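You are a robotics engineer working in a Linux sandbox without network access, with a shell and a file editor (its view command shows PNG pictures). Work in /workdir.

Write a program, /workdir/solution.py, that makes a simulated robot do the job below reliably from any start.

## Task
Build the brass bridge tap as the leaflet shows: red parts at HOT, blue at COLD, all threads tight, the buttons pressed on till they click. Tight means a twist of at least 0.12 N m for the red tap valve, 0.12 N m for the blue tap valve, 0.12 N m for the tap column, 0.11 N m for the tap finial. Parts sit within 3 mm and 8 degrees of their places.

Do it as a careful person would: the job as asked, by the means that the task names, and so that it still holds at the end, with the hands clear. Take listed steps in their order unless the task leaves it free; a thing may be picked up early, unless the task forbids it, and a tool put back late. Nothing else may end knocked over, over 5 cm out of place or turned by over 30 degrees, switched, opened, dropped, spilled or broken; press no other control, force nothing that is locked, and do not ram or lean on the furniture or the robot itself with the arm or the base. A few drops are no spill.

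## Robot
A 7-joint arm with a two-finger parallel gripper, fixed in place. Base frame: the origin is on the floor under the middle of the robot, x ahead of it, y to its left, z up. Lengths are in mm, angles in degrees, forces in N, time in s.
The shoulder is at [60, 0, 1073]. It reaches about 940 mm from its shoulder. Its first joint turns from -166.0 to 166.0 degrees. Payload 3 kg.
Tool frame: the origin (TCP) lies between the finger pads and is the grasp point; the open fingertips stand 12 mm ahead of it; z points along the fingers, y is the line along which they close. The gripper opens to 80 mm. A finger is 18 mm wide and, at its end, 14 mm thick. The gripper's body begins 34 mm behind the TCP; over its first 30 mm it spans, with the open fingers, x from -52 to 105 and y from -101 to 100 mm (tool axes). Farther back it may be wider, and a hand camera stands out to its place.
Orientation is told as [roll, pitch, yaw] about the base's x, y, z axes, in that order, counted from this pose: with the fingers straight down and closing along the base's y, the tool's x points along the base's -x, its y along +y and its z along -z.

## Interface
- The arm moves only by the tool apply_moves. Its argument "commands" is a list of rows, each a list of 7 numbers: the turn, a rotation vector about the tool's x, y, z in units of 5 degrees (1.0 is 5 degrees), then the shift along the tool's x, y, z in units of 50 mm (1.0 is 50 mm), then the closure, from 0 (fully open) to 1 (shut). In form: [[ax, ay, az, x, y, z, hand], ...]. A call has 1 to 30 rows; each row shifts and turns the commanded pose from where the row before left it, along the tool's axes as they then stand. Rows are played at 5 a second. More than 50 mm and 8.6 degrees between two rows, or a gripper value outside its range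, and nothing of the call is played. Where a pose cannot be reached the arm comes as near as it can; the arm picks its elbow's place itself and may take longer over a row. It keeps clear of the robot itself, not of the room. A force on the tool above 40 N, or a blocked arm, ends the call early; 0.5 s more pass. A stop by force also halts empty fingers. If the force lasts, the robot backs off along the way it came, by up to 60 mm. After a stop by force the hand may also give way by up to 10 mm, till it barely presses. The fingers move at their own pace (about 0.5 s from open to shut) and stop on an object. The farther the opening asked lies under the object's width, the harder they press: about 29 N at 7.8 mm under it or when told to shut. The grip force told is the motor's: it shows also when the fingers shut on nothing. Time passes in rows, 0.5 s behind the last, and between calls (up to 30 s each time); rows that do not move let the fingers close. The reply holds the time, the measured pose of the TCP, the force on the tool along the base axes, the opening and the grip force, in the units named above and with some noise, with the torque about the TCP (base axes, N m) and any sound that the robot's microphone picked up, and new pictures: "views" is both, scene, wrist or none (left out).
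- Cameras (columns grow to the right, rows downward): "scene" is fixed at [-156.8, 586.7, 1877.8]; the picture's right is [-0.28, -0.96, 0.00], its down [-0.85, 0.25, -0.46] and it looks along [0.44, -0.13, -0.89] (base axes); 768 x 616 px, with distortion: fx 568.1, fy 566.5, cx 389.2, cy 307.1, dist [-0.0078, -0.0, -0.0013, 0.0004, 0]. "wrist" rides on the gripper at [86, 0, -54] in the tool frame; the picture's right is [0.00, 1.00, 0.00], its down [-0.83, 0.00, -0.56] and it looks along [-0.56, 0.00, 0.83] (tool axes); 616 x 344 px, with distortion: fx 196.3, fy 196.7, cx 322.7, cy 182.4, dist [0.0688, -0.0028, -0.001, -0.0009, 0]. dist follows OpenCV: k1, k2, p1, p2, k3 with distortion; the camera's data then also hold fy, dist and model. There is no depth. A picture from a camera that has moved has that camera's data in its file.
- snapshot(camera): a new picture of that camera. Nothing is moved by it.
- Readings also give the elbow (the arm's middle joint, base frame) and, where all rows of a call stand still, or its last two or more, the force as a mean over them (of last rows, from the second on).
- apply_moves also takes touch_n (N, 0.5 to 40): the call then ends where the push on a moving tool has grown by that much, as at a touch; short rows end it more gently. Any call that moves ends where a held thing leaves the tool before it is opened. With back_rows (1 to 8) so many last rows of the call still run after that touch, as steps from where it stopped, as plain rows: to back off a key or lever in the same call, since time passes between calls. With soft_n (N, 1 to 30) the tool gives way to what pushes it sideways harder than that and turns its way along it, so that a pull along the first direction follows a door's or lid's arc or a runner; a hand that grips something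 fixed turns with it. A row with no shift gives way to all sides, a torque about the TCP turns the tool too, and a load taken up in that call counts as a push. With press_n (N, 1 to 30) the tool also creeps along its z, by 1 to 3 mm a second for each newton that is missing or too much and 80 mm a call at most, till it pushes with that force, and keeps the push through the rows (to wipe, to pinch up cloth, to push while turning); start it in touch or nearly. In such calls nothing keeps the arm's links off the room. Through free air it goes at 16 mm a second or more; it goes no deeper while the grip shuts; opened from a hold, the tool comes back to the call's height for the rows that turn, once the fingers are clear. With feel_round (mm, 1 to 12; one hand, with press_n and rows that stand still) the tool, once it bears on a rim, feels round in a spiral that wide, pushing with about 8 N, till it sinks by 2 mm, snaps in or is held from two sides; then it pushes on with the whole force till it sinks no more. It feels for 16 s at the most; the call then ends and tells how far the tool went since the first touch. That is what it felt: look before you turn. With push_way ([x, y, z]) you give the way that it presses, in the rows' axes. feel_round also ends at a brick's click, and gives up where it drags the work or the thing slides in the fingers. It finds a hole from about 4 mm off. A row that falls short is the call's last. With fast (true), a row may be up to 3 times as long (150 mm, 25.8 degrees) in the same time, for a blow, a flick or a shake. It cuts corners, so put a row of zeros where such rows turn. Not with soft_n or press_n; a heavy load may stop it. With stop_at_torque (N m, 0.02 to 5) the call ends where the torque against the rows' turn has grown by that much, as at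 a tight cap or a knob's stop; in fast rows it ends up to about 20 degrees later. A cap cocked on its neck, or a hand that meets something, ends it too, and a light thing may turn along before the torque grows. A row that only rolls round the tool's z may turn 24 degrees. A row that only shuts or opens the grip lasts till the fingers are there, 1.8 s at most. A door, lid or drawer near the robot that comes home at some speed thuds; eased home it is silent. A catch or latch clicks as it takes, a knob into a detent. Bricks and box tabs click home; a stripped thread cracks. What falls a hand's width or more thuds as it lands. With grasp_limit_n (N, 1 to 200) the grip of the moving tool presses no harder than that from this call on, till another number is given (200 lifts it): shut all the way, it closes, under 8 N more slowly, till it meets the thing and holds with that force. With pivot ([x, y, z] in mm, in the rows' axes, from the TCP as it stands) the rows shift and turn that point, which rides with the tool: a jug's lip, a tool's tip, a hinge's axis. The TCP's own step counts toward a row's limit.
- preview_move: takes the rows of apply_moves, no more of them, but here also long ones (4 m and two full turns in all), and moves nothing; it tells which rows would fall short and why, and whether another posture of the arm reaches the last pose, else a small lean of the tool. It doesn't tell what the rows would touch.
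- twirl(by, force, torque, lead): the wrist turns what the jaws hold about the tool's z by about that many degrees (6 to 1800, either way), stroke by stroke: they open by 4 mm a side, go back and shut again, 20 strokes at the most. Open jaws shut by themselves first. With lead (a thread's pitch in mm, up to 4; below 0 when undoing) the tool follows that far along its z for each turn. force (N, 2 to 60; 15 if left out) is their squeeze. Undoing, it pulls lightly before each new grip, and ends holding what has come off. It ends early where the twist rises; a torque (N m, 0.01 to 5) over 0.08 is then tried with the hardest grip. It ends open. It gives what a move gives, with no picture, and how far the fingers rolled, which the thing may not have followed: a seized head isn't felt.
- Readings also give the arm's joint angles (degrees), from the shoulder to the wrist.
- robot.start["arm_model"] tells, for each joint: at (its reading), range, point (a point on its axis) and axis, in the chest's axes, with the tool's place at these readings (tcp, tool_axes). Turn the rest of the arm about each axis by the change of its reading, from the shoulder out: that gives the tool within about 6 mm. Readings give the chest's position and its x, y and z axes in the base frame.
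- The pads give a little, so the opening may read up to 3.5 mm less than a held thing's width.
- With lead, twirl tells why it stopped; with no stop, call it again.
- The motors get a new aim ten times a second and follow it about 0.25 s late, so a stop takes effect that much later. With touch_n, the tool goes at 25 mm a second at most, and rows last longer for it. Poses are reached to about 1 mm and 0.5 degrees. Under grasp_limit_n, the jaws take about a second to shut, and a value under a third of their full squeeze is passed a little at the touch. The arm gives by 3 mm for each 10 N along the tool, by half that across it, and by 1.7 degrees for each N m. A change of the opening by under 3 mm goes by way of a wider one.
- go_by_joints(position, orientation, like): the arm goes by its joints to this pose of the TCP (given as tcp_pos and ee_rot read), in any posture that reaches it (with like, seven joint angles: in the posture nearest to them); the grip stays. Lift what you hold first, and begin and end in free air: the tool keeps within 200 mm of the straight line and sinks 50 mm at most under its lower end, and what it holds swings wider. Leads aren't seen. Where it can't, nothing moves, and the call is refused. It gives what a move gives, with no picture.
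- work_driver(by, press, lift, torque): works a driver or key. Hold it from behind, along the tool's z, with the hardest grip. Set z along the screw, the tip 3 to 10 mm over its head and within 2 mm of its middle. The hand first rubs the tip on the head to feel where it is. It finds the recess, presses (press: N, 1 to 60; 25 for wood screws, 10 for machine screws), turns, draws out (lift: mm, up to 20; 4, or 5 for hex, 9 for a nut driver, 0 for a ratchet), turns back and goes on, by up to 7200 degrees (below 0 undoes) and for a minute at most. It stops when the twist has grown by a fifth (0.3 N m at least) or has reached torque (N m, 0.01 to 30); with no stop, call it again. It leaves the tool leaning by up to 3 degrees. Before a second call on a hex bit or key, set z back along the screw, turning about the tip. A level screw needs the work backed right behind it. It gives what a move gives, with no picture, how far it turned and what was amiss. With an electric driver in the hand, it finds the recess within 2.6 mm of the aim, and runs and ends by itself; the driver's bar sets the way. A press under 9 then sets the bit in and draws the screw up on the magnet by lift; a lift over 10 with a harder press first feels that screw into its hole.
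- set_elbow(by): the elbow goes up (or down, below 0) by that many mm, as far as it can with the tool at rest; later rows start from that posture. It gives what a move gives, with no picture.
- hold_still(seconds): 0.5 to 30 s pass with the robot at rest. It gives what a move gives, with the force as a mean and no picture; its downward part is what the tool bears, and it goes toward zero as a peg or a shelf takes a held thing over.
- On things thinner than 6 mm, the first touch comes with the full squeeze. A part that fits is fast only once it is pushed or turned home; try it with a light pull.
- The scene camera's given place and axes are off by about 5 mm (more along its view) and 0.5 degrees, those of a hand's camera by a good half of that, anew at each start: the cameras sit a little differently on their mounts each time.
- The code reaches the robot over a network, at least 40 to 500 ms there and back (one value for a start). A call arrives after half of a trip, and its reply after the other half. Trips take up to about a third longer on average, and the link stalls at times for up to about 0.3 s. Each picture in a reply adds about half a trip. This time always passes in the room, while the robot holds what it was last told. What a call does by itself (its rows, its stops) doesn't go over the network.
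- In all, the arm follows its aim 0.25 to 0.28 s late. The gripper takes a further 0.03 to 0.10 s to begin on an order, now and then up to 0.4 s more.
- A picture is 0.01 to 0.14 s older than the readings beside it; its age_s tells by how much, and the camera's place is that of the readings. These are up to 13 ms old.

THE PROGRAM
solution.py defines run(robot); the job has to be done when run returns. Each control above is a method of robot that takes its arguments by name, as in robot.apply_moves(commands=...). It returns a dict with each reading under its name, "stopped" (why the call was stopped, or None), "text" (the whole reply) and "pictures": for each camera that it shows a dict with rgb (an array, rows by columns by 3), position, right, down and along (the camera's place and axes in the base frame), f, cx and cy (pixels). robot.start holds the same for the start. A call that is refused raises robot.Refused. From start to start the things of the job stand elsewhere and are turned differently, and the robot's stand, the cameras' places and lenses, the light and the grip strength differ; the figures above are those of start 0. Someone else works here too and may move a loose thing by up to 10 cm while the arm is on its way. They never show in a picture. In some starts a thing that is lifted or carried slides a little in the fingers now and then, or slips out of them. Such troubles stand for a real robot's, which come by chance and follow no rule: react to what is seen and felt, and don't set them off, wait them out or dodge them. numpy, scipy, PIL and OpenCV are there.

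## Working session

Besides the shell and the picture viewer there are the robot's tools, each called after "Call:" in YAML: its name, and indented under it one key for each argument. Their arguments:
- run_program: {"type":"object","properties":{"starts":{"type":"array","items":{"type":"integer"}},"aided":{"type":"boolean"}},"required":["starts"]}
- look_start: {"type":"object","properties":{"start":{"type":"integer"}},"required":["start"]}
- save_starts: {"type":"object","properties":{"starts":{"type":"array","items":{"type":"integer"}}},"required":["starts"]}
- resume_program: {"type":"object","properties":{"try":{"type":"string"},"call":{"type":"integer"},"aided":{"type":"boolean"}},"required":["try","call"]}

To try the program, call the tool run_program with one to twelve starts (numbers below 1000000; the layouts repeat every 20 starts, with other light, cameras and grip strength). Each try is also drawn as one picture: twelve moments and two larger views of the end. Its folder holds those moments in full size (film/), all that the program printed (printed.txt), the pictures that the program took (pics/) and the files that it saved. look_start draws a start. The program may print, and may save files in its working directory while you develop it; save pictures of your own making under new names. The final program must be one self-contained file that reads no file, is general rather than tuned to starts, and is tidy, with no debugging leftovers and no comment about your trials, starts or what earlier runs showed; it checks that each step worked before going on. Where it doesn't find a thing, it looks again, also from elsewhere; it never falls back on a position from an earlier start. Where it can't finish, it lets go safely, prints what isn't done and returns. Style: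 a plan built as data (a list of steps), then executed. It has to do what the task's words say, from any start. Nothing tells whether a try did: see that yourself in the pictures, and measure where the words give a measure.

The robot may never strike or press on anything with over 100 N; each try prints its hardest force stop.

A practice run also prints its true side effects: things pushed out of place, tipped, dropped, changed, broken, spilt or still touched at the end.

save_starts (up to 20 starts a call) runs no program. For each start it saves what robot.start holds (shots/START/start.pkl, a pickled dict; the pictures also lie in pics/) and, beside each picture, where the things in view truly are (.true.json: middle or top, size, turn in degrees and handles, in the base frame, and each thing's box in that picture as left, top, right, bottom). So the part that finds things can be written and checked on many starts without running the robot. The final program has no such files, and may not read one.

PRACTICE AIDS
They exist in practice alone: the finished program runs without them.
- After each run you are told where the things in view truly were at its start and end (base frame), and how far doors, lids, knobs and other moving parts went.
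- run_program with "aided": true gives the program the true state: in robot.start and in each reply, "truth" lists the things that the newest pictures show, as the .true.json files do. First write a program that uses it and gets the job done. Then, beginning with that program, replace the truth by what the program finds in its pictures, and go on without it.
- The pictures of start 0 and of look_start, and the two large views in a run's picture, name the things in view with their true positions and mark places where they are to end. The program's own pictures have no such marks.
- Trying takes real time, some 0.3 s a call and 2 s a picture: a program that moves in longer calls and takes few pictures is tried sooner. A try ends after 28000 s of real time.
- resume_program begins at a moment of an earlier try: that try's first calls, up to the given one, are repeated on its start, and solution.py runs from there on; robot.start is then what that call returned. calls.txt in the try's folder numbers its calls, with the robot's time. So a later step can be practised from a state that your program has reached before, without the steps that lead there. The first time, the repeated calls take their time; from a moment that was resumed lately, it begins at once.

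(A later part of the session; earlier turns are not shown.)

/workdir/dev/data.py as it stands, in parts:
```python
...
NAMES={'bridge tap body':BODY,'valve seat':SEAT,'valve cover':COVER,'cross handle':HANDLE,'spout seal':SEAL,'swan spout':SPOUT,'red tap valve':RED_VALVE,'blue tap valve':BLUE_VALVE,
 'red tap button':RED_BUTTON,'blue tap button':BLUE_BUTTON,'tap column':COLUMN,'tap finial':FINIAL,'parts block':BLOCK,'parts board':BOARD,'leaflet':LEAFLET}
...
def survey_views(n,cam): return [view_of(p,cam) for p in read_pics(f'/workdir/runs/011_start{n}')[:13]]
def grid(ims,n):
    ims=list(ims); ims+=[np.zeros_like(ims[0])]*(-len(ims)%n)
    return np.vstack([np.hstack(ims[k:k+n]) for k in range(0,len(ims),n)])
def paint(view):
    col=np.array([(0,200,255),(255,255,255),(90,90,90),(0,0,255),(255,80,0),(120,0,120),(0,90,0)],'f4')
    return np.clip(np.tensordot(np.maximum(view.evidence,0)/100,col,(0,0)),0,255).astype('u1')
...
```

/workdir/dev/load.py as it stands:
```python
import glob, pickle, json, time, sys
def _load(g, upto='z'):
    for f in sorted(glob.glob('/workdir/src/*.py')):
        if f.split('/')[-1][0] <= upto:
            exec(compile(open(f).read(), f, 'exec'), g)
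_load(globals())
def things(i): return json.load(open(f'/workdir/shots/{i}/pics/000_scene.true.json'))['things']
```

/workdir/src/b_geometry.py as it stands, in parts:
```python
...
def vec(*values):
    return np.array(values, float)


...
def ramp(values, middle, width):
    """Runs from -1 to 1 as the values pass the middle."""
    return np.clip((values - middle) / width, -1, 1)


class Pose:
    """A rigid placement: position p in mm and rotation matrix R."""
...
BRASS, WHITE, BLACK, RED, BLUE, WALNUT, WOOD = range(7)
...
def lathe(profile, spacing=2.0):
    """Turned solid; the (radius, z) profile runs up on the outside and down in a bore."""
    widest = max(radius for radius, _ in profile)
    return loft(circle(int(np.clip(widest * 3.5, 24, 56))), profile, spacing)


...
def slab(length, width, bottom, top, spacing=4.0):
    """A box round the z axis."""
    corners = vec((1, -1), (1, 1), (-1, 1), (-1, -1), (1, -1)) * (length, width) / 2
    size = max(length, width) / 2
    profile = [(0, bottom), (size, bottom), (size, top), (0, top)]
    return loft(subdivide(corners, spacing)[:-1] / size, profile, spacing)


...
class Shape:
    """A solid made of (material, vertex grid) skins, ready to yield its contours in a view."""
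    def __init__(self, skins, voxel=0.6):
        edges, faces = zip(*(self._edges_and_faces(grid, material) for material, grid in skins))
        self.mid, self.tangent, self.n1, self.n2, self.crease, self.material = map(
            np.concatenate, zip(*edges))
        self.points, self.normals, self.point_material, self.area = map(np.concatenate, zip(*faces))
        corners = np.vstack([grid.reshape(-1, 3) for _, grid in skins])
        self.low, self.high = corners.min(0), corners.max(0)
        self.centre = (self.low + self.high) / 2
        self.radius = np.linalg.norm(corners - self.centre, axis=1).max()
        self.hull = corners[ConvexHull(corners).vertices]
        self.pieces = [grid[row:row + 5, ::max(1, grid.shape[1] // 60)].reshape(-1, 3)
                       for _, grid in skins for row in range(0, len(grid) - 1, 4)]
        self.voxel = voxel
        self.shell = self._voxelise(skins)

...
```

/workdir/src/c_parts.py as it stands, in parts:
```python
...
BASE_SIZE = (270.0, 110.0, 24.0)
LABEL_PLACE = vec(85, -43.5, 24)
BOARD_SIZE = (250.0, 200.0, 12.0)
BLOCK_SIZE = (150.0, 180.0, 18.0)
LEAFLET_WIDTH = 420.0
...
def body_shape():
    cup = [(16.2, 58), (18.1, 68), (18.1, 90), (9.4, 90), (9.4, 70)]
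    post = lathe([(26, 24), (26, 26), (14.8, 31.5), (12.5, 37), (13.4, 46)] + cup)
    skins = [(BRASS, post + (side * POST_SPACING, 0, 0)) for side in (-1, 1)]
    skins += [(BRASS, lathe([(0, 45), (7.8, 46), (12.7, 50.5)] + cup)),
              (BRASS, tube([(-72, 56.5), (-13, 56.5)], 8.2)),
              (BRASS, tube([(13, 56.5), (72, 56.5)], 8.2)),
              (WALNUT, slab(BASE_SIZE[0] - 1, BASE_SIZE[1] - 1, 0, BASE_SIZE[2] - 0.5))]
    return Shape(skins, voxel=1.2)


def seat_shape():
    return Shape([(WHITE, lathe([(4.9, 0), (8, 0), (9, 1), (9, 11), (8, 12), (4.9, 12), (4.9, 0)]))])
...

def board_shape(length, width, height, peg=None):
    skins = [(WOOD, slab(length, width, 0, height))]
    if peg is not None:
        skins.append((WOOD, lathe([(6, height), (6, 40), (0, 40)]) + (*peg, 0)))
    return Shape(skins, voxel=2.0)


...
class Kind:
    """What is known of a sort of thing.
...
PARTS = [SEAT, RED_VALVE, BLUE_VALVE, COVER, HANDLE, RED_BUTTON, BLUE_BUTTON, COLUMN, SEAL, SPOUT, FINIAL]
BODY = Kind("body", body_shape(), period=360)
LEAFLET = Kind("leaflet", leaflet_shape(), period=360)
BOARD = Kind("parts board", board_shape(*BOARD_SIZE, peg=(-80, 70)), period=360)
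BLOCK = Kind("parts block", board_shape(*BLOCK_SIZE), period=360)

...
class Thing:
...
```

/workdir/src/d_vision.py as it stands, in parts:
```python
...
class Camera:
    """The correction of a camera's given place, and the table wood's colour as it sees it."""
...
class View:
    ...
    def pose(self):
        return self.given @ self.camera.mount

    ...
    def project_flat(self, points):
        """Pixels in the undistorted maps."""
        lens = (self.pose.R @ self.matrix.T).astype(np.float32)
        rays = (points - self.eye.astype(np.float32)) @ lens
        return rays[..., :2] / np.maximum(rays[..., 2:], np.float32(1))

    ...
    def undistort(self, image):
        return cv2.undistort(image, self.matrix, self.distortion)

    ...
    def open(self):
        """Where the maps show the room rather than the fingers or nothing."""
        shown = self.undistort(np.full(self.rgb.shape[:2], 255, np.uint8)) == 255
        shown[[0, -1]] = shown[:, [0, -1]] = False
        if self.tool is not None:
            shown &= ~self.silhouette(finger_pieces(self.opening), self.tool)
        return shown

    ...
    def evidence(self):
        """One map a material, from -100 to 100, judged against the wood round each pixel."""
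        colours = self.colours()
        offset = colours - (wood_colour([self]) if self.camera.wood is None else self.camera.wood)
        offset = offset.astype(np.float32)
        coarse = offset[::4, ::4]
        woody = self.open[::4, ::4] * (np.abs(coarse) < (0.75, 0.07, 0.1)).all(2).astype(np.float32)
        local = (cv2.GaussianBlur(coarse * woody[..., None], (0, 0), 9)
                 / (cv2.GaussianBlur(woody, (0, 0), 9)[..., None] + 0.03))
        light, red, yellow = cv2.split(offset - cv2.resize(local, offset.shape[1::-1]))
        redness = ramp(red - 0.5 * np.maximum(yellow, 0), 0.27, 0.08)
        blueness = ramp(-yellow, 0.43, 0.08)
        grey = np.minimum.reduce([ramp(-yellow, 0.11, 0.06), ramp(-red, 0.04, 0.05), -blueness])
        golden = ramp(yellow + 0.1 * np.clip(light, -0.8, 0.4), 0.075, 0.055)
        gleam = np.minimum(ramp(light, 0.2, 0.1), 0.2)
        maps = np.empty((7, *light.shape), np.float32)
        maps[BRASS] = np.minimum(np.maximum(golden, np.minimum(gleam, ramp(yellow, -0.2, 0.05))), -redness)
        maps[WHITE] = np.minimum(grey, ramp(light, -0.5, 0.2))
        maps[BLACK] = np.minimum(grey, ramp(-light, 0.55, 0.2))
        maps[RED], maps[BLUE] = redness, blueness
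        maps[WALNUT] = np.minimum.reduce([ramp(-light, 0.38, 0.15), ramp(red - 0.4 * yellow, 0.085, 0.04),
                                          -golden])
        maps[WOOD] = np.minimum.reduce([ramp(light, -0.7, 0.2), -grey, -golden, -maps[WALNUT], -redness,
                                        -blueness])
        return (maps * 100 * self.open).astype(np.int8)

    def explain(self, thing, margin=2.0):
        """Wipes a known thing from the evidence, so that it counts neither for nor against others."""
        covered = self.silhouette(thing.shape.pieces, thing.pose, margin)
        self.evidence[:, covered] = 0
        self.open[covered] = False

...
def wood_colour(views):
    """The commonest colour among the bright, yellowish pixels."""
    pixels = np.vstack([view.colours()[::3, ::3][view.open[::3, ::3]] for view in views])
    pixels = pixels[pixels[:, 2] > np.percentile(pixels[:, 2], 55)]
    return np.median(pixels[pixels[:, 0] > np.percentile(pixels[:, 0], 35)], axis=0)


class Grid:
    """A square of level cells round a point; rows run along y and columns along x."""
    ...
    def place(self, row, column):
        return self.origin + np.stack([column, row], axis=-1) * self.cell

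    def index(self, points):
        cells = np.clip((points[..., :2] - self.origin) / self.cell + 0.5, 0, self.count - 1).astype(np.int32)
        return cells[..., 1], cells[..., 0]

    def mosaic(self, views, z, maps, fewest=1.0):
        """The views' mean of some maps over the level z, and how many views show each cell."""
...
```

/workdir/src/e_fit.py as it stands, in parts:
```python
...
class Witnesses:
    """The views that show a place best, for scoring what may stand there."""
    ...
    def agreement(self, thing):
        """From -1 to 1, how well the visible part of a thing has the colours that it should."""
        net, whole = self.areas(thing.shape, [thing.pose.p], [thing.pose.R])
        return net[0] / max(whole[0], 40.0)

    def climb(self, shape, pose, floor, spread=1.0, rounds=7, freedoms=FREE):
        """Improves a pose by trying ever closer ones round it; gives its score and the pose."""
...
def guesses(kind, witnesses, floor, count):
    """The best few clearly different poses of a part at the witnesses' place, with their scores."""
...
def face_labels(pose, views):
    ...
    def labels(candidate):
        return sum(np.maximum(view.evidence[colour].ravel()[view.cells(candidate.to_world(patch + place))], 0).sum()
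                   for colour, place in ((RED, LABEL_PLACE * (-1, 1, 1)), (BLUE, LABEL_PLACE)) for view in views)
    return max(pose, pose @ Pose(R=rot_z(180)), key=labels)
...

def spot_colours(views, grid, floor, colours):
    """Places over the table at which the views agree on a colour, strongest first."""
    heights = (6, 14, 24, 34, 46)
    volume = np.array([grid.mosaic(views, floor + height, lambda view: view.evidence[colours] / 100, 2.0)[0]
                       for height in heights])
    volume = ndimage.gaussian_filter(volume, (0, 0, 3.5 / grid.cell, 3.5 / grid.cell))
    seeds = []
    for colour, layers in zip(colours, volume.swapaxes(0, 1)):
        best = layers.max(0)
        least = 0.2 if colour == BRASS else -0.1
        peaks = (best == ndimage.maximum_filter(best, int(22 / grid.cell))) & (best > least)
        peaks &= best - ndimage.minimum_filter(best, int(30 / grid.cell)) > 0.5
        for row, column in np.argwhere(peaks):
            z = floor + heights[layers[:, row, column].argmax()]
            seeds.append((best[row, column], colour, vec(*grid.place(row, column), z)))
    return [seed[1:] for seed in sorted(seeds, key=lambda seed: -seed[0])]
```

View /workdir/tmp/a.png

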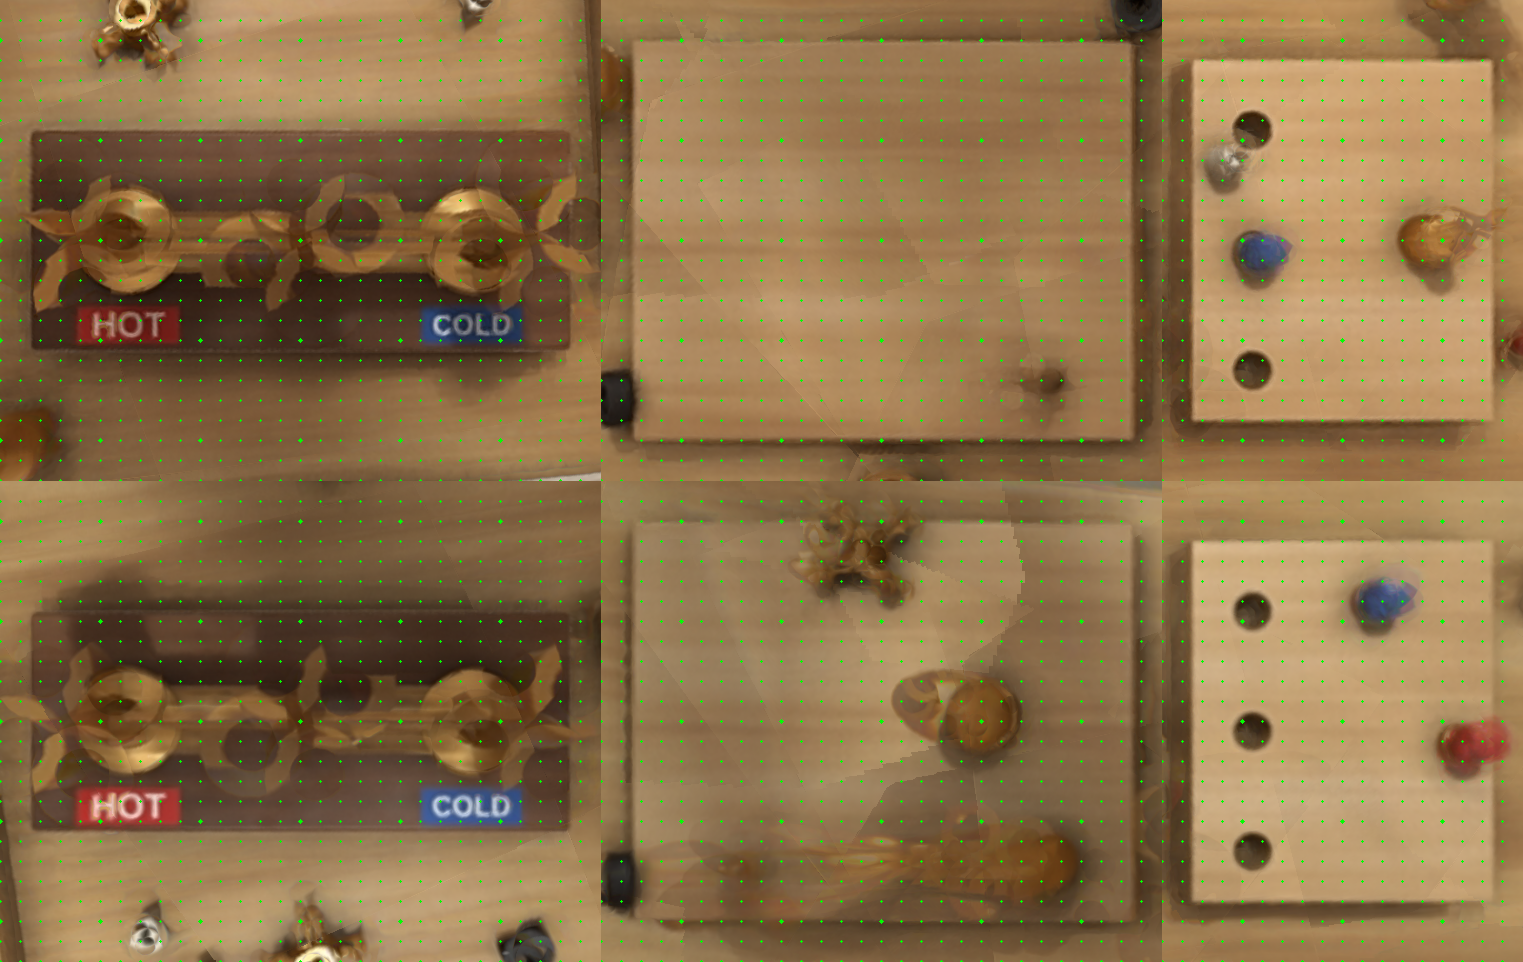

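```bash
cd /workdir; python - <<'E'
s=open('src/b_geometry.py').read()
s=s.replace("""                       for _, grid in skins for row in range(0, len(grid) - 1, 4)]""","""                       for material, grid in skins if material < WALNUT for row in range(0, len(grid) - 1, 4)]""")
open('src/b_geometry.py','w').write(s)
s=open('src/c_parts.py').read()
s=s.replace("LABEL_PLACE = vec(85, -43.5, 24)","LABEL_PLACES = {RED: vec(-85.5, -43, 24), BLUE: vec(85.5, -43, 24)}")
s=s.replace("""    return Shape(skins, voxel=1.2)


def seat""","""    skins += [(colour, slab(50, 18, -0.4, 0) + place) for colour, place in LABEL_PLACES.items()]
    return Shape(skins, voxel=1.2)


def seat""")
s=s.replace('''def board_shape(length, width, height, peg=None):
    skins = [(WOOD, slab(length, width, 0, height))]
    if peg is not None:
        skins.append((WOOD, lathe([(6, height), (6, 40), (0, 40)]) + (*peg, 0)))
    return Shape(skins, voxel=2.0)
''','''def board_shape(length, width, height):
    return Shape([(WOOD, slab(length, width, 0, height))], voxel=2.0)
''')
s=s.replace('''board_shape(*BOARD_SIZE, peg=(-80, 70)), period=360)''','''board_shape(*BOARD_SIZE), period=180)''')
s=s.replace('''BLOCK = Kind("parts block", board_shape(*BLOCK_SIZE), period=360)''','''BLOCK = Kind("parts block", board_shape(*BLOCK_SIZE), period=180)
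PEG = Kind("peg", Shape([(WOOD, lathe([(6, 0), (6, 28), (0, 28)]))]))''')
s=s.replace('''BLOCK_SIZE = (150.0''','''PEG_PLACE = vec(-80, 70, 12)
BLOCK_SIZE = (150.0''')
open('src/c_parts.py','w').write(s)
s=open('src/e_fit.py').read()
s=s.replace("for colour, place in ((RED, LABEL_PLACE * (-1, 1, 1)), (BLUE, LABEL_PLACE)) for view in views)","for colour, place in LABEL_PLACES.items() for view in views)")
open('src/e_fit.py','w').write(s)
E
cat > tmp/f6.py <<'E'
import sys; sys.path.insert(0,'/workdir/dev')
from data import *
cal=pickle.load(open('tmp/cal2.pkl','rb'))
KN={k.name:k for k in (BODY,LEAFLET,BOARD,BLOCK)}
def truth_of(n):
    T={}
    return [t for t in things(n%20) if NAMES.get(t['name']) in PARTS]
for n in map(int,sys.argv[1:]):
    cam=Camera(Pose(*cal[n]['mount'])); vs=survey_views(n,cam); cam.wood=wood_colour(vs)
    F=[Thing(KN[t[0]],Pose(*t[1:])) for t in cal[n]['things']]; floor=903.7
    t0=time.time()
    for v in vs: v.explain(F[0]); v.explain(F[1],6)
    seeds=spot_colours(vs,Grid(F[0].pose.p,700,3.0),floor,[RED,BLUE,WHITE,BLACK,BRASS])
    print(n,len(seeds),round(time.time()-t0,1))
    T=truth_of(n)
    for c,p in seeds:
        d=[np.linalg.norm((p-t['centre'])[:2]) for t in T]; t=T[np.argmin(d)]
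        w=Witnesses(vs,p)
        res=[]
        for k in PARTS:
            if k.colour==c and w.views:
                r=[w.climb(k.shape,g,floor) for s,g in guesses(k,w,floor,2) if s>0]
                if r:
                    s,g=max(r,key=lambda a:a[0]); res.append((round(s),k.name,round(w.agreement(Thing(k,g)),2),round(g.tilt)))
        print('  ',c,p.round(),(t['name'],t['tilt'],round(min(d))) if min(d)<60 else '-',len(w.views),' '.join(f'{b}:{a}/{c}/{d}' for a,b,c,d in sorted(res,reverse=True)[:3]))
    print(time.time()-t0)
E
python tmp/f6.py 27 25
```

```text
27 137 2.6
   1 [926. -69. 918.] - 2 seat:312/1.0/39
   1 [ 377. -420.  950.] - 2 seat:316/1.0/36
   1 [899. -78. 938.] - 2 seat:312/1.0/33
   1 [881. -84. 950.] - 2 seat:312/1.0/34
   1 [701. 672. 950.] - 2 seat:313/1.0/38
   1 [320. -18. 938.] - 2 seat:320/1.0/43
   1 [671. 681. 950.] - 3 seat:300/0.99/84
   1 [290. -33. 910.] - 2 seat:320/1.0/76
   0 [710. -18. 928.] - 5 spout:2412/0.89/10 column:1587/0.72/87 cover:1167/0.96/28
   1 [332.  72. 950.] - 2 seat:319/1.0/74
   0 [428. 450. 938.] ('tap column', 0, 2) 5 column:1431/0.89/3 cover:985/0.88/92 spout:722/0.28/11
   1 [ 17. 369. 950.] - 2 seat:281/0.93/82
   1 [767. 651. 950.] - 2 
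   0 [ 476. -321.  910.] ('valve cover', 0, 10) 5 cover:1025/0.9/8 finial:615/0.94/117 handle:512/0.56/55
   1 [-13. 381. 938.] - 2 seat:294/0.98/67
   0 [ 692. -159.  918.] ('valve cover', 127, 11) 5 spout:1280/0.44/12 cover:1040/0.9/95 column:911/0.43/77
   1 [359.  30. 950.] - 3 seat:226/0.92/95
   1 [ 401. -387.  950.] - 3 seat:313/1.0/29
   1 [338.  27. 950.] - 2 seat:257/0.89/29
   1 [359.  -6. 950.] - 2 seat:298/0.99/49
   0 [569. 420. 928.] ('tap finial', 0, 5) 5 finial:518/0.76/12 cover:455/0.4/99 handle:311/0.39/95
   1 [719. 651. 950.] - 3 seat:290/0.95/59
   0 [ 716. -147.  938.] ('valve cover', 127, 32) 5 spout:1438/0.48/12 column:1047/0.47/94 cover:696/0.64/21
   3 [620. 492. 910.] ('red tap button', 0, 3) 5 red button:279/0.67/5
   4 [569. 339. 928.] ('blue tap button', 0, 3) 5 blue button:211/0.51/23
   1 [ 53. 408. 918.] - 2 seat:273/0.88/39
   1 [-82. 408. 910.] - 2 seat:254/0.82/38
   1 [125. 375. 950.] - 2 seat:270/0.87/31
   0 [ 464. -342.  910.] ('valve cover', 0, 14) 5 cover:1042/0.93/6 finial:588/0.92/103 handle:469/0.53/15
   0 [ 542. -342.  910.] ('cross handle', 0, 11) 4 handle:761/0.77/14 cover:613/0.56/69 finial:540/0.8/109
   0 [ 557. -351.  910.] ('cross handle', 0, 7) 4 handle:874/0.86/3 cover:704/0.58/11 finial:557/0.79/91
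   0 [716. -93. 928.] ('swan spout', 10, 7) 5 column:1066/0.48/97 handle:518/0.65/77 finial:410/0.58/109
   1 [ 89. 348. 928.] - 2 seat:251/0.82/26
   0 [716. -63. 910.] ('swan spout', 10, 24) 5 column:1094/0.51/82 handle:524/0.66/75 finial:437/0.62/94
   1 [ 431. -513.  910.] - 2 seat:264/0.84/8
   1 [263.  96. 910.] - 2 seat:272/0.85/82
   1 [275.  96. 918.] - 2 seat:272/0.85/84
   3 [608. 555. 928.] ('red tap valve', 0, 2) 5 red valve:494/0.65/2 red button:239/0.69/56
   1 [ 434. -558.  918.] - 2 seat:267/0.85/31
   1 [233. 645. 938.] - 5 seat:232/0.81/95
   2 [332.  15. 910.] - 3 seal:282/0.56/3
   1 [ 761. -456.  950.] - 4 seat:254/0.85/86
   0 [608. 549. 918.] ('red tap valve', 0, 7) 5 
   1 [ 47. 291. 950.] - 2 seat:140/0.47/83
   0 [500.  66. 910.] ('cross handle', 0, 9) 5 handle:720/0.73/10 cover:413/0.37/124 finial:403/0.63/101
   1 [110. 429. 910.] - 3 seat:193/0.66/31
   2 [ 632. -303.  918.] ('spout seal', 36, 6) 5 seal:125/0.33/52
   0 [482.  84. 910.] ('cross handle', 0, 22) 5 
   2 [167. 150. 910.] - 2 seal:205/0.57/89
   0 [485.  63. 910.] ('cross handle', 0, 7) 5 handle:708/0.73/3 cover:448/0.43/72 finial:425/0.6/104
   1 [521. 318. 928.] ('valve seat', 0, 5) 5 seat:206/0.73/43
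   1 [176. 186. 918.] - 2 seat:171/0.56/111
   2 [191. 141. 910.] - 2 seal:248/0.46/15
   0 [473.  54. 910.] ('cross handle', 0, 21) 5 
   1 [194. 183. 928.] - 2 seat:155/0.53/108
   2 [326. 108. 910.] - 4 seal:190/0.36/1
   4 [506. 555. 928.] ('blue tap valve', 0, 3) 5 blue valve:208/0.29/2
   1 [ 92. 270. 938.] - 2 seat:168/0.56/81
   1 [344. 570. 950.] - 5 seat:115/0.41/88
   0 [503. 558. 910.] ('blue tap valve', 0, 3) 5 
   2 [440. -42. 910.] ('spout seal', 0, 8) 5 seal:188/0.38/121
   1 [236. 180. 950.] - 2 seat:122/0.4/28
   1 [110. 564. 938.] - 2 seat:159/0.54/107
   1 [377. 567. 950.] - 5 seat:131/0.45/55
   1 [ 542. -558.  950.] - 2 seat:195/0.69/65
   1 [914. 450. 950.] - 1 
   1 [917. 432. 950.] - 1 
   1 [209. 138. 938.] - 2 seat:140/0.58/58
   2 [350.  90. 910.] - 5 seal:146/0.37/25
   0 [ 488. -288.  950.] ('valve cover', 0, 45) 4 finial:265/0.43/78 handle:211/0.29/88
   1 [914. 399. 950.] - 1 
   1 [167. 135. 918.] - 1 seat:231/0.75/44
   1 [230. 138. 950.] - 2 
   1 [152. 135. 910.] - 1 seat:229/0.74/14
   1 [188. 135. 928.] - 1 seat:218/0.71/49
   1 [281. 543. 950.] - 5 seat:94/0.37/26
   1 [227. 459. 950.] - 3 seat:80/0.31/49
   1 [230. 354. 938.] - 4 seat:102/0.35/81
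   1 [488. 246. 910.] ('valve seat', 0, 5) 5 seat:170/0.56/28
   1 [176. 501. 910.] - 2 seat:112/0.36/86
   1 [263. 552. 938.] - 5 seat:109/0.41/23
   1 [116. 657. 950.] - 3 seat:124/0.49/58
   1 [209. 573. 950.] - 5 seat:75/0.29/33
   1 [158. 516. 910.] - 2 seat:91/0.32/11
   1 [299. 378. 938.] - 3 seat:102/0.35/23
   1 [ 563. -510.  950.] - 3 seat:77/0.31/63
   2 [320.  69. 910.] - 3 seal:164/0.36/14
   1 [251. 141. 950.] - 2 
   2 [-43. 378. 938.] - 2 
   2 [221. 336. 938.] - 3 seal:189/0.42/89
   2 [ -7. 363. 950.] - 2 seal:103/0.23/67
   1 [872. 342. 938.] - 1 seat:143/0.87/66
   2 [269. 114. 950.] - 2 seal:131/0.26/100
   1 [ -1. 654. 950.] - 2 seat:110/0.46/59
   1 [ 35. 624. 938.] - 2 seat:104/0.35/80
   1 [ 77. 141. 938.] - 1 seat:131/0.55/97
   2 [296. 117. 950.] - 2 seal:171/0.33/93
   1 [107. 141. 950.] - 1 seat:117/0.38/35
   1 [ 428. -429.  950.] - 3 
   2 [-76. 393. 928.] - 2 seal:188/0.37/70
   1 [ 89. 186. 910.] - 1 seat:96/0.43/59
   2 [272. -12. 910.] - 2 
   1 [ 38. 660. 950.] - 2 
   2 [ 341. -171.  928.] - 4 seal:128/0.34/98
   2 [  8. 405. 910.] - 2 
   2 [ 29. 393. 918.] - 2 
   1 [ 251. -450.  918.] - 4 seat:125/0.49/105
   2 [ 53. 381. 928.] - 2 seal:10/0.03/90
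   2 [ 65. 372. 910.] - 3 
   2 [ 941. -141.  950.] - 1 
   2 [ 578. -555.  950.] - 2 seal:150/0.33/94
   3 [653.  69. 938.] - 5 red button:28/0.71/38
   1 [ 950. -105.  950.] - 2 
   2 [ 941. -162.  950.] - 2 
   2 [998. -57. 910.] - 2 
   2 [617. 138. 950.] - 0 
   1 [617. 138. 950.] - 0 
   3 [617. 138. 950.] - 0 
   4 [617. 138. 950.] - 0 
   3 [653.  39. 928.] - 0 
   1 [668. 237. 928.] - 0 
   2 [668. 237. 928.] - 0 
   1 [665. 225. 928.] - 1 
   2 [665. 225. 928.] - 1 seal:0/0.01/79
   4 [665. 225. 928.] - 1 
   3 [665. 225. 928.] - 1 
   1 [653.  54. 928.] - 1 
   2 [653.  54. 928.] - 1 
   4 [653.  54. 928.] - 1 
   1 [ 437. -300.  950.] ('valve cover', 0, 45) 4 
   1 [617. 117. 950.] - 5 
   2 [617. 117. 950.] - 5 
   1 [617. 105. 950.] - 3 
   2 [617. 105. 950.] - 3 
   1 [-25. 612. 950.] - 2 
   1 [206. 543. 918.] - 3 
   1 [605. 453. 918.] ('red tap button', 0, 40) 5 
15.826084613800049
25 101 2.4
   0 [790.  97. 918.] - 5 spout:2713/0.92/11 column:1421/0.65/97 cover:1118/0.98/88
   0 [355. 181. 918.] ('tap column', 0, 1) 5 column:1443/0.88/3 spout:1098/0.52/96 cover:1069/0.93/101
   1 [ 64. 214. 910.] - 2 seat:319/1.0/90
   0 [ 790. -257.  910.] ('valve cover', 0, 7) 5 cover:1025/0.9/38 finial:619/0.92/104 handle:539/0.57/30
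   2 [268. 145. 918.] - 2 seal:561/0.98/36
   2 [256. 142. 910.] - 2 seal:554/0.97/91
   2 [283. 148. 928.] - 2 seal:561/0.98/37
   0 [202. 352. 910.] ('tap finial', 0, 2) 5 finial:553/0.91/4 cover:464/0.49/109 handle:203/0.29/82
   2 [295. 148. 938.] - 2 seal:551/0.97/104
   0 [316. 184. 938.] ('tap column', 0, 38) 2 column:1374/0.6/1 cover:939/0.76/102 spout:936/0.28/71
   0 [859. -29. 910.] - 5 spout:1555/0.47/69 column:863/0.41/92 cover:665/0.59/108
   0 [709. -17. 918.] ('cross handle', 0, 1) 5 handle:804/0.83/4 cover:705/0.62/89 finial:534/0.81/126
   0 [331. 181. 950.] ('tap column', 0, 23) 2 column:2009/0.88/1 spout:1139/0.43/8 cover:1036/0.85/106
   0 [517. -23. 910.] ('valve cover', 0, 11) 5 cover:1046/0.89/8 finial:625/0.93/105 handle:443/0.47/53
   0 [850. -17. 938.] ('swan spout', 10, 58) 5 spout:1404/0.43/69 column:1225/0.55/100 cover:629/0.57/99
   1 [ 349. -515.  938.] - 2 seat:312/1.0/98
   0 [808.  70. 910.] ('swan spout', 10, 39) 5 column:1392/0.63/88 spout:884/0.26/102 cover:799/0.77/109
   1 [406. 826. 938.] - 3 seat:241/0.82/86
   0 [826.  31. 928.] ('swan spout', 10, 4) 5 column:1232/0.54/103 spout:786/0.24/104 handle:604/0.74/114
   4 [316. 298. 928.] ('blue tap button', 0, 0) 5 blue button:169/0.41/30
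   0 [ 706. -230.  910.] ('cross handle', 14, 2) 5 handle:698/0.73/14 cover:524/0.5/93 finial:449/0.68/107
   1 [499. 511. 910.] - 2 seat:279/1.0/32
   1 [565. 673. 950.] - 2 seat:255/0.96/79
   1 [370. 799. 950.] - 3 seat:264/0.86/34
   1 [ 865. -329.  950.] - 2 seat:270/0.88/24
   1 [ 604. -218.  950.] - 5 seat:242/0.81/36
   1 [544. 694. 950.] - 3 seat:228/0.9/77
   2 [166. 148. 910.] - 2 seal:409/0.73/17
   2 [181. 148. 918.] - 2 seal:423/0.74/29
   3 [454. 289. 918.] ('red tap button', 90, 4) 5 red button:237/0.63/93
   1 [859. 295. 918.] - 2 seat:229/0.96/82
   2 [ 784. -170.  918.] ('spout seal', 0, 2) 5 seal:243/0.51/20
   0 [448. 124. 910.] ('red tap valve', 0, 7) 5 
   1 [835. 265. 938.] - 2 seat:215/0.94/105
   1 [ 898. -290.  950.] - 2 seat:166/0.61/53
   3 [445. 124. 928.] ('red tap valve', 0, 4) 5 red valve:345/0.5/3 red button:192/0.51/87
   1 [415. 343. 928.] ('valve seat', 0, 4) 5 seat:213/0.74/86
   1 [ 721. -308.  918.] - 5 seat:197/0.71/44
   1 [ 346. -176.  950.] - 4 seat:166/0.6/58
   1 [187. 157. 950.] - 2 
   2 [334.  52. 910.] - 3 seal:157/0.31/15
   2 [121. 181. 950.] - 1 seal:574/1.0/67
   1 [ 82. -74. 950.] - 1 seat:298/0.96/106
   1 [100. -65. 938.] - 1 seat:304/0.95/94
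   1 [127. -53. 950.] - 1 seat:291/0.94/50
   4 [397. 493. 928.] ('blue tap valve', 0, 4) 5 
   1 [1006. -137.  950.] - 3 
   1 [976. 211. 950.] - 1 
   1 [ 301. -245.  950.] - 2 seat:175/0.55/50
   1 [ 310. -227.  950.] - 2 seat:172/0.57/74
   1 [ 916. -482.  928.] - 1 seat:215/0.71/34
   1 [ 892. -455.  928.] - 1 seat:239/0.75/55
   0 [394. 490. 910.] ('blue tap valve', 0, 6) 5 
   1 [ 883. -443.  938.] - 1 seat:244/0.76/45
   1 [ 871. -428.  938.] - 1 seat:254/0.79/53
   1 [244. 325. 918.] ('valve seat', 0, 6) 5 seat:87/0.32/86
   1 [ 856. -413.  950.] - 2 seat:171/0.54/55
   1 [139. 526. 950.] - 4 
   1 [322. 121. 950.] - 3 
   1 [667. 589. 938.] - 1 seat:134/0.64/49
   2 [397.  79. 910.] ('spout seal', 0, 6) 5 
   0 [ 706. -194.  938.] ('cross handle', 14, 34) 5 
   2 [361.  40. 910.] ('spout seal', 0, 52) 4 seal:68/0.2/62
   2 [361.  16. 910.] - 4 
   2 [136.  97. 910.] - 1 
   2 [391. -23. 938.] - 4 seal:54/0.15/55
   2 [400.  10. 950.] - 4 seal:127/0.31/63
   2 [403. -20. 950.] - 4 seal:108/0.26/52
   2 [196. 196. 910.] - 2 seal:76/0.23/88
   2 [211. 193. 918.] - 2 seal:118/0.32/91
   2 [226. 193. 928.] - 2 seal:96/0.27/89
   3 [502. 196. 938.] - 2 red button:23/0.58/30
   2 [-53. 775. 950.] - 2 
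   3 [481. 214. 928.] - 0 
   1 [622. 100. 928.] - 0 
   2 [622. 100. 928.] - 0 
   4 [622. 100. 928.] - 0 
   3 [622. 100. 928.] - 0 
   4 [634.  91. 928.] - 0 
   1 [487. 208. 928.] - 0 
   4 [487. 208. 928.] - 0 
   2 [487. 208. 928.] - 0 
   1 [277. 178. 950.] - 2 
   1 [583. 187. 950.] - 0 
   2 [583. 187. 950.] - 0 
   3 [583. 187. 950.] - 0 
   4 [583. 187. 950.] - 0 
   2 [265. 199. 950.] - 2 seal:65/0.17/94
   1 [487. 718. 950.] - 2 
   1 [559. 205. 950.] - 3 
   1 [616. 160. 950.] - 2 
   2 [616. 160. 950.] - 2 
   3 [616. 160. 950.] - 2 
   4 [616. 160. 950.] - 2 
   3 [559. 205. 950.] - 3 
   4 [559. 205. 950.] - 3 
   2 [559. 205. 950.] - 3 
   1 [1045.  103.  950.] - 2 
   3 [319. 883. 950.] - 2 
   4 [319. 883. 950.] - 2 
   2 [319. 883. 950.] - 2 
11.141059160232544
```

```bash
cd /workdir; cat > tmp/f7.py <<'E'
import sys; sys.path.insert(0,'/workdir/dev')
from data import *
cal=pickle.load(open('tmp/cal2.pkl','rb')); ims=[]
for n,name,j in ((27,'spout seal',0),(27,'spout seal',1),(25,'spout seal',0),(25,'spout seal',1),(25,'valve seat',0),(25,'valve seat',1),(27,'blue tap valve',0),(25,'blue tap valve',0),(25,'blue tap button',0),(25,'red tap valve',0),(26,'spout seal',0),(26,'valve seat',0),(26,'blue tap valve',0),(23,'blue tap valve',0)):
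    cam=Camera(Pose(*cal[n]['mount'])); vs=survey_views(n,cam); cam.wood=wood_colour(vs)
    t=[t for t in things(n%20) if t['name']==name][j]; c=np.array(t['centre']); k=NAMES[name]
    w=Witnesses(vs,c,most=3); row=[]
    for v in w.views:
        x,y=v.project_flat(c).round().astype(int); r=int(35*196/np.linalg.norm(v.eye-c))
        f=lambda im:cv2.resize(cv2.getRectSubPix(im,(2*r,2*r),(float(x),float(y))),(124,124),interpolation=cv2.INTER_NEAREST)
        row+=[f(v.undistort(v.rgb)[:,:,::-1].copy()),f(paint(v))]
    row+=[row[0]*0]*(6-len(row)); ims.append(np.hstack(row))
cv2.imwrite('tmp/a.png',grid(ims,2))
E
python tmp/f7.py
```

```text
(no output)
```

View /workdir/tmp/a.png

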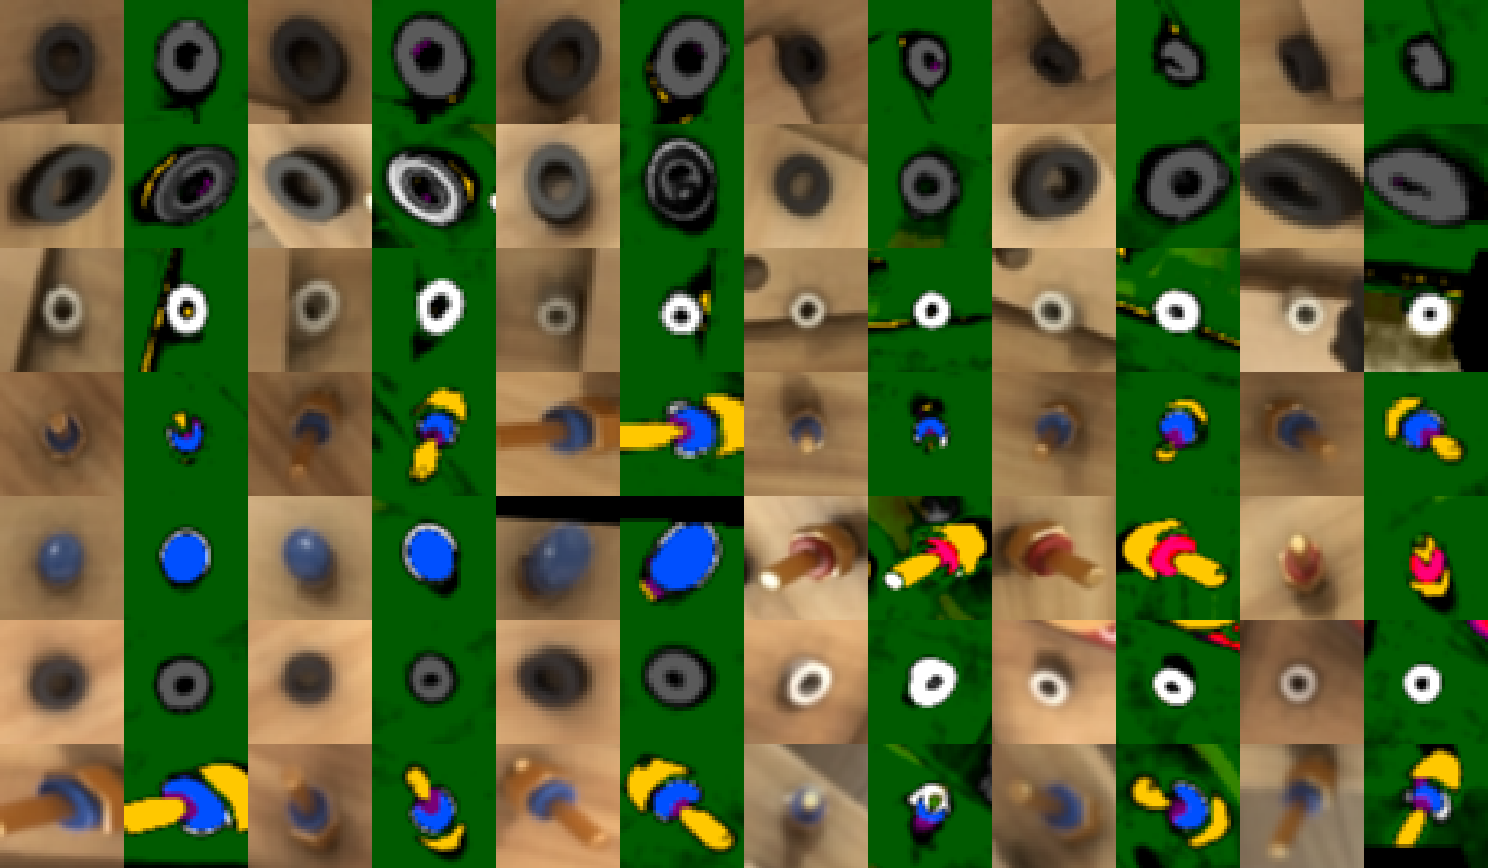

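```bash
cd /workdir; python - <<'E'
s=open('src/d_vision.py').read()
s=s.replace("maps[BLACK] = np.minimum(grey, ramp(-light, 0.55, 0.2))","maps[BLACK] = np.minimum(np.maximum(grey, ramp(-light, 1.1, 0.3) * (red < 0.05)), ramp(-light, 0.3, 0.2))")
s=s.replace("""        gleam = np.minimum(ramp(light, 0.2, 0.1), 0.2)
""","""        gleam = np.minimum(ramp(light, 0.2, 0.1), 0)
""")
open('src/d_vision.py','w').write(s)
s=open('src/e_fit.py').read()
i=s.index('def spot_colours')
s=s[:i]+'''def spot_colours(views, grid, floor):
    """(colour, place) for each small patch over the table on whose colour the views agree."""
    colours, heights = [BRASS, WHITE, BLACK, RED, BLUE], (6, 14, 24, 34, 46)
    shares = lambda view: np.maximum(view.evidence[colours], 0) / 100
    volume = np.array([grid.mosaic(views, floor + height, shares, 2.0)[0] for height in heights])
    blurred = lambda mm: ndimage.gaussian_filter(volume, (0, 0, mm / grid.cell, mm / grid.cell))
    volume = blurred(4) - blurred(24) * np.where(np.equal(colours, BRASS), 0, 2.0)[:, None, None]
    seeds = []
    for colour, layers in zip(colours, volume.swapaxes(0, 1)):
        best = layers.max(0)
        peaks = (best == ndimage.maximum_filter(best, int(22 / grid.cell))) & (best > 0.2)
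        for row, column in np.argwhere(peaks & (best > 0.45 * (colour == BRASS))):
            z = floor + heights[layers[:, row, column].argmax()]
            seeds.append((colour, vec(*grid.place(row, column), z)))
    return seeds
'''
open('src/e_fit.py','w').write(s)
s=open('tmp/f6.py').read()
s=s.replace(",floor,[RED,BLUE,WHITE,BLACK,BRASS])",",floor)")
s=s.replace("        print('  ',c","        if res and (c or min(d)>60 or 0): print('  ',c")
open('tmp/f6.py','w').write(s)
E
python tmp/f6.py 27 25 26
```

```text
27 52 2.8
   0 [713. -18. 928.] - 5 spout:2430/0.9/10 column:1625/0.74/87 cover:1175/0.97/26
   1 [ 995. -231.  910.] - 3 seat:281/1.0/56
   1 [ 983. -225.  918.] - 3 seat:279/1.0/92
   1 [821. -90. 938.] - 3 seat:269/0.98/78
   1 [950. -72. 910.] - 2 seat:308/1.0/4
   1 [1001.   -0.  918.] - 1 seat:234/0.82/98
   1 [194. 183. 928.] - 2 seat:155/0.53/108
   1 [176. 186. 918.] - 2 seat:171/0.56/111
   1 [491. 246. 910.] ('valve seat', 0, 2) 5 seat:188/0.67/35
   1 [521. 321. 928.] ('valve seat', 0, 3) 5 seat:217/0.78/56
   1 [833. 336. 918.] - 2 seat:236/0.9/94
   1 [932. 336. 910.] - 1 seat:129/0.8/25
   1 [875. 342. 938.] - 1 seat:141/0.95/75
   1 [815. 345. 938.] - 4 seat:106/0.74/86
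   1 [170. 507. 950.] - 2 seat:101/0.32/88
   1 [158. 516. 938.] - 2 seat:89/0.31/102
   1 [110. 564. 938.] - 2 seat:159/0.54/107
   2 [ 635. -306.  918.] ('spout seal', 36, 3) 5 seal:262/0.62/42
   2 [440. -42. 910.] ('spout seal', 0, 8) 5 seal:338/0.66/121
   2 [260. -15. 910.] - 1 seal:287/0.56/15
   2 [275.  -9. 918.] - 1 seal:398/0.79/45
   2 [107. 354. 950.] - 2 seal:258/0.56/91
   2 [ 77. 369. 938.] - 2 seal:331/0.67/97
   2 [ 53. 381. 928.] - 2 seal:368/0.7/104
   2 [ 38. 387. 910.] - 3 seal:320/0.69/80
   2 [  2. 399. 950.] - 2 seal:348/0.61/87
   2 [-34. 417. 938.] - 2 seal:352/0.63/38
   2 [641. 693. 950.] - 3 seal:235/0.52/106
   2 [638. 723. 938.] - 2 seal:330/0.61/78
   2 [635. 741. 928.] - 2 seal:341/0.61/99
   2 [635. 756. 918.] - 2 seal:321/0.57/75
   2 [635. 768. 910.] - 3 seal:231/0.52/21
   3 [620. 495. 910.] ('red tap button', 0, 4) 5 red button:285/0.69/5
   3 [608. 555. 928.] ('red tap valve', 0, 2) 5 red valve:493/0.64/2 red button:239/0.69/56
   4 [569. 339. 928.] ('blue tap button', 0, 3) 5 blue button:211/0.51/23
   4 [506. 555. 928.] ('blue tap valve', 0, 3) 5 blue valve:211/0.3/2
13.462664604187012
25 52 3.7
   0 [859. -29. 910.] - 5 spout:1549/0.47/69 column:850/0.4/91 cover:651/0.58/107
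   0 [790.  97. 918.] - 5 spout:2720/0.91/10 column:1423/0.65/97 cover:1118/0.97/87
   0 [244. 211. 910.] - 2 spout:841/0.33/2 handle:123/0.16/89
   0 [211. 220. 910.] - 2 spout:702/0.26/10
   1 [ 928. -497.  918.] - 1 seat:210/0.78/79
   1 [ 916. -482.  928.] - 1 seat:215/0.71/34
   1 [ 889. -452.  950.] - 1 seat:239/0.75/30
   1 [787. 217. 910.] - 1 seat:320/1.0/90
   1 [832. 259. 950.] - 2 seat:197/0.93/105
   1 [862. 295. 918.] - 2 seat:225/0.97/92
   1 [244. 325. 918.] ('valve seat', 0, 6) 5 seat:87/0.32/86
   1 [415. 346. 928.] ('valve seat', 0, 3) 5 seat:236/0.82/17
   1 [475. 502. 950.] - 2 seat:232/0.98/94
   1 [487. 505. 928.] - 2 seat:270/0.99/36
   1 [697. 583. 910.] - 1 seat:141/0.62/63
   1 [586. 688. 910.] - 2 seat:252/0.97/55
   2 [ 940. -314.  910.] - 2 seal:132/0.34/18
   2 [ 919. -308.  928.] - 2 seal:198/0.41/67
   2 [ 892. -302.  950.] - 2 seal:192/0.39/70
   2 [ 784. -167.  918.] ('spout seal', 0, 4) 5 seal:326/0.66/15
   2 [ 37. -80. 910.] - 1 seal:234/0.63/92
   2 [ 58. -71. 918.] - 1 seal:230/0.62/98
   2 [ 82. -59. 928.] - 1 seal:206/0.64/95
   2 [103. -50. 938.] - 1 seal:169/0.59/82
   2 [397.  88. 910.] ('spout seal', 0, 8) 5 seal:244/0.53/84
   2 [ 94. 184. 910.] - 2 seal:344/0.88/93
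   2 [106. 184. 918.] - 2 seal:335/0.86/69
   2 [ 40. 808. 950.] - 2 seal:116/0.31/97
   3 [445. 124. 928.] ('red tap valve', 0, 4) 5 red valve:341/0.5/3 red button:192/0.51/87
   3 [451. 286. 918.] ('red tap button', 90, 3) 5 red button:222/0.58/89
   4 [316. 298. 928.] ('blue tap button', 0, 0) 5 blue button:169/0.41/30
13.19262146949768
26 38 2.9
   0 [632. 300. 938.] - 5 spout:1061/0.36/15 column:629/0.28/101 cover:469/0.44/112
   0 [521. 399. 928.] - 5 spout:2253/0.85/7 column:1183/0.59/90 cover:1040/0.93/75
   1 [-280.  453.  950.] - 2 seat:222/0.73/31
   1 [ 89. 582. 918.] ('valve seat', 0, 3) 5 seat:193/0.64/28
   1 [626. 597. 910.] - 3 seat:280/0.96/11
   1 [785. 630. 938.] - 2 seat:238/0.8/39
   1 [281. 642. 910.] ('valve seat', 180, 2) 5 seat:214/0.75/33
   2 [392.  78. 950.] - 2 seal:423/0.77/48
   2 [380. 117. 950.] - 3 seal:477/0.89/28
   2 [695. 159. 910.] ('spout seal', 0, 6) 5 seal:293/0.57/20
   2 [317. 222. 950.] - 3 seal:454/0.92/31
   2 [509. 261. 918.] ('spout seal', 0, 5) 5 seal:287/0.57/47
   2 [-187.  294.  950.] - 2 seal:32/0.09/84
   2 [-130.  303.  918.] - 4 seal:276/0.63/37
   2 [644. 702. 928.] - 1 seal:137/0.59/42
   2 [644. 714. 918.] - 1 seal:149/0.53/80
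   2 [644. 726. 910.] - 1 seal:185/0.6/47
   3 [338. 471. 928.] ('red tap valve', 0, 3) 5 red valve:252/0.37/6 red button:152/0.4/86
   3 [329. 657. 938.] ('valve seat', 180, 48) 5 red button:10/0.25/27
   3 [128. 852. 910.] ('red tap button', 0, 3) 5 red button:195/0.47/8
   4 [266. 762. 928.] ('blue tap valve', 0, 2) 5 blue valve:266/0.36/1 blue button:120/0.3/82
   4 [ 98. 795. 910.] ('blue tap button', 0, 3) 5 blue button:150/0.36/10
8.643733978271484
```

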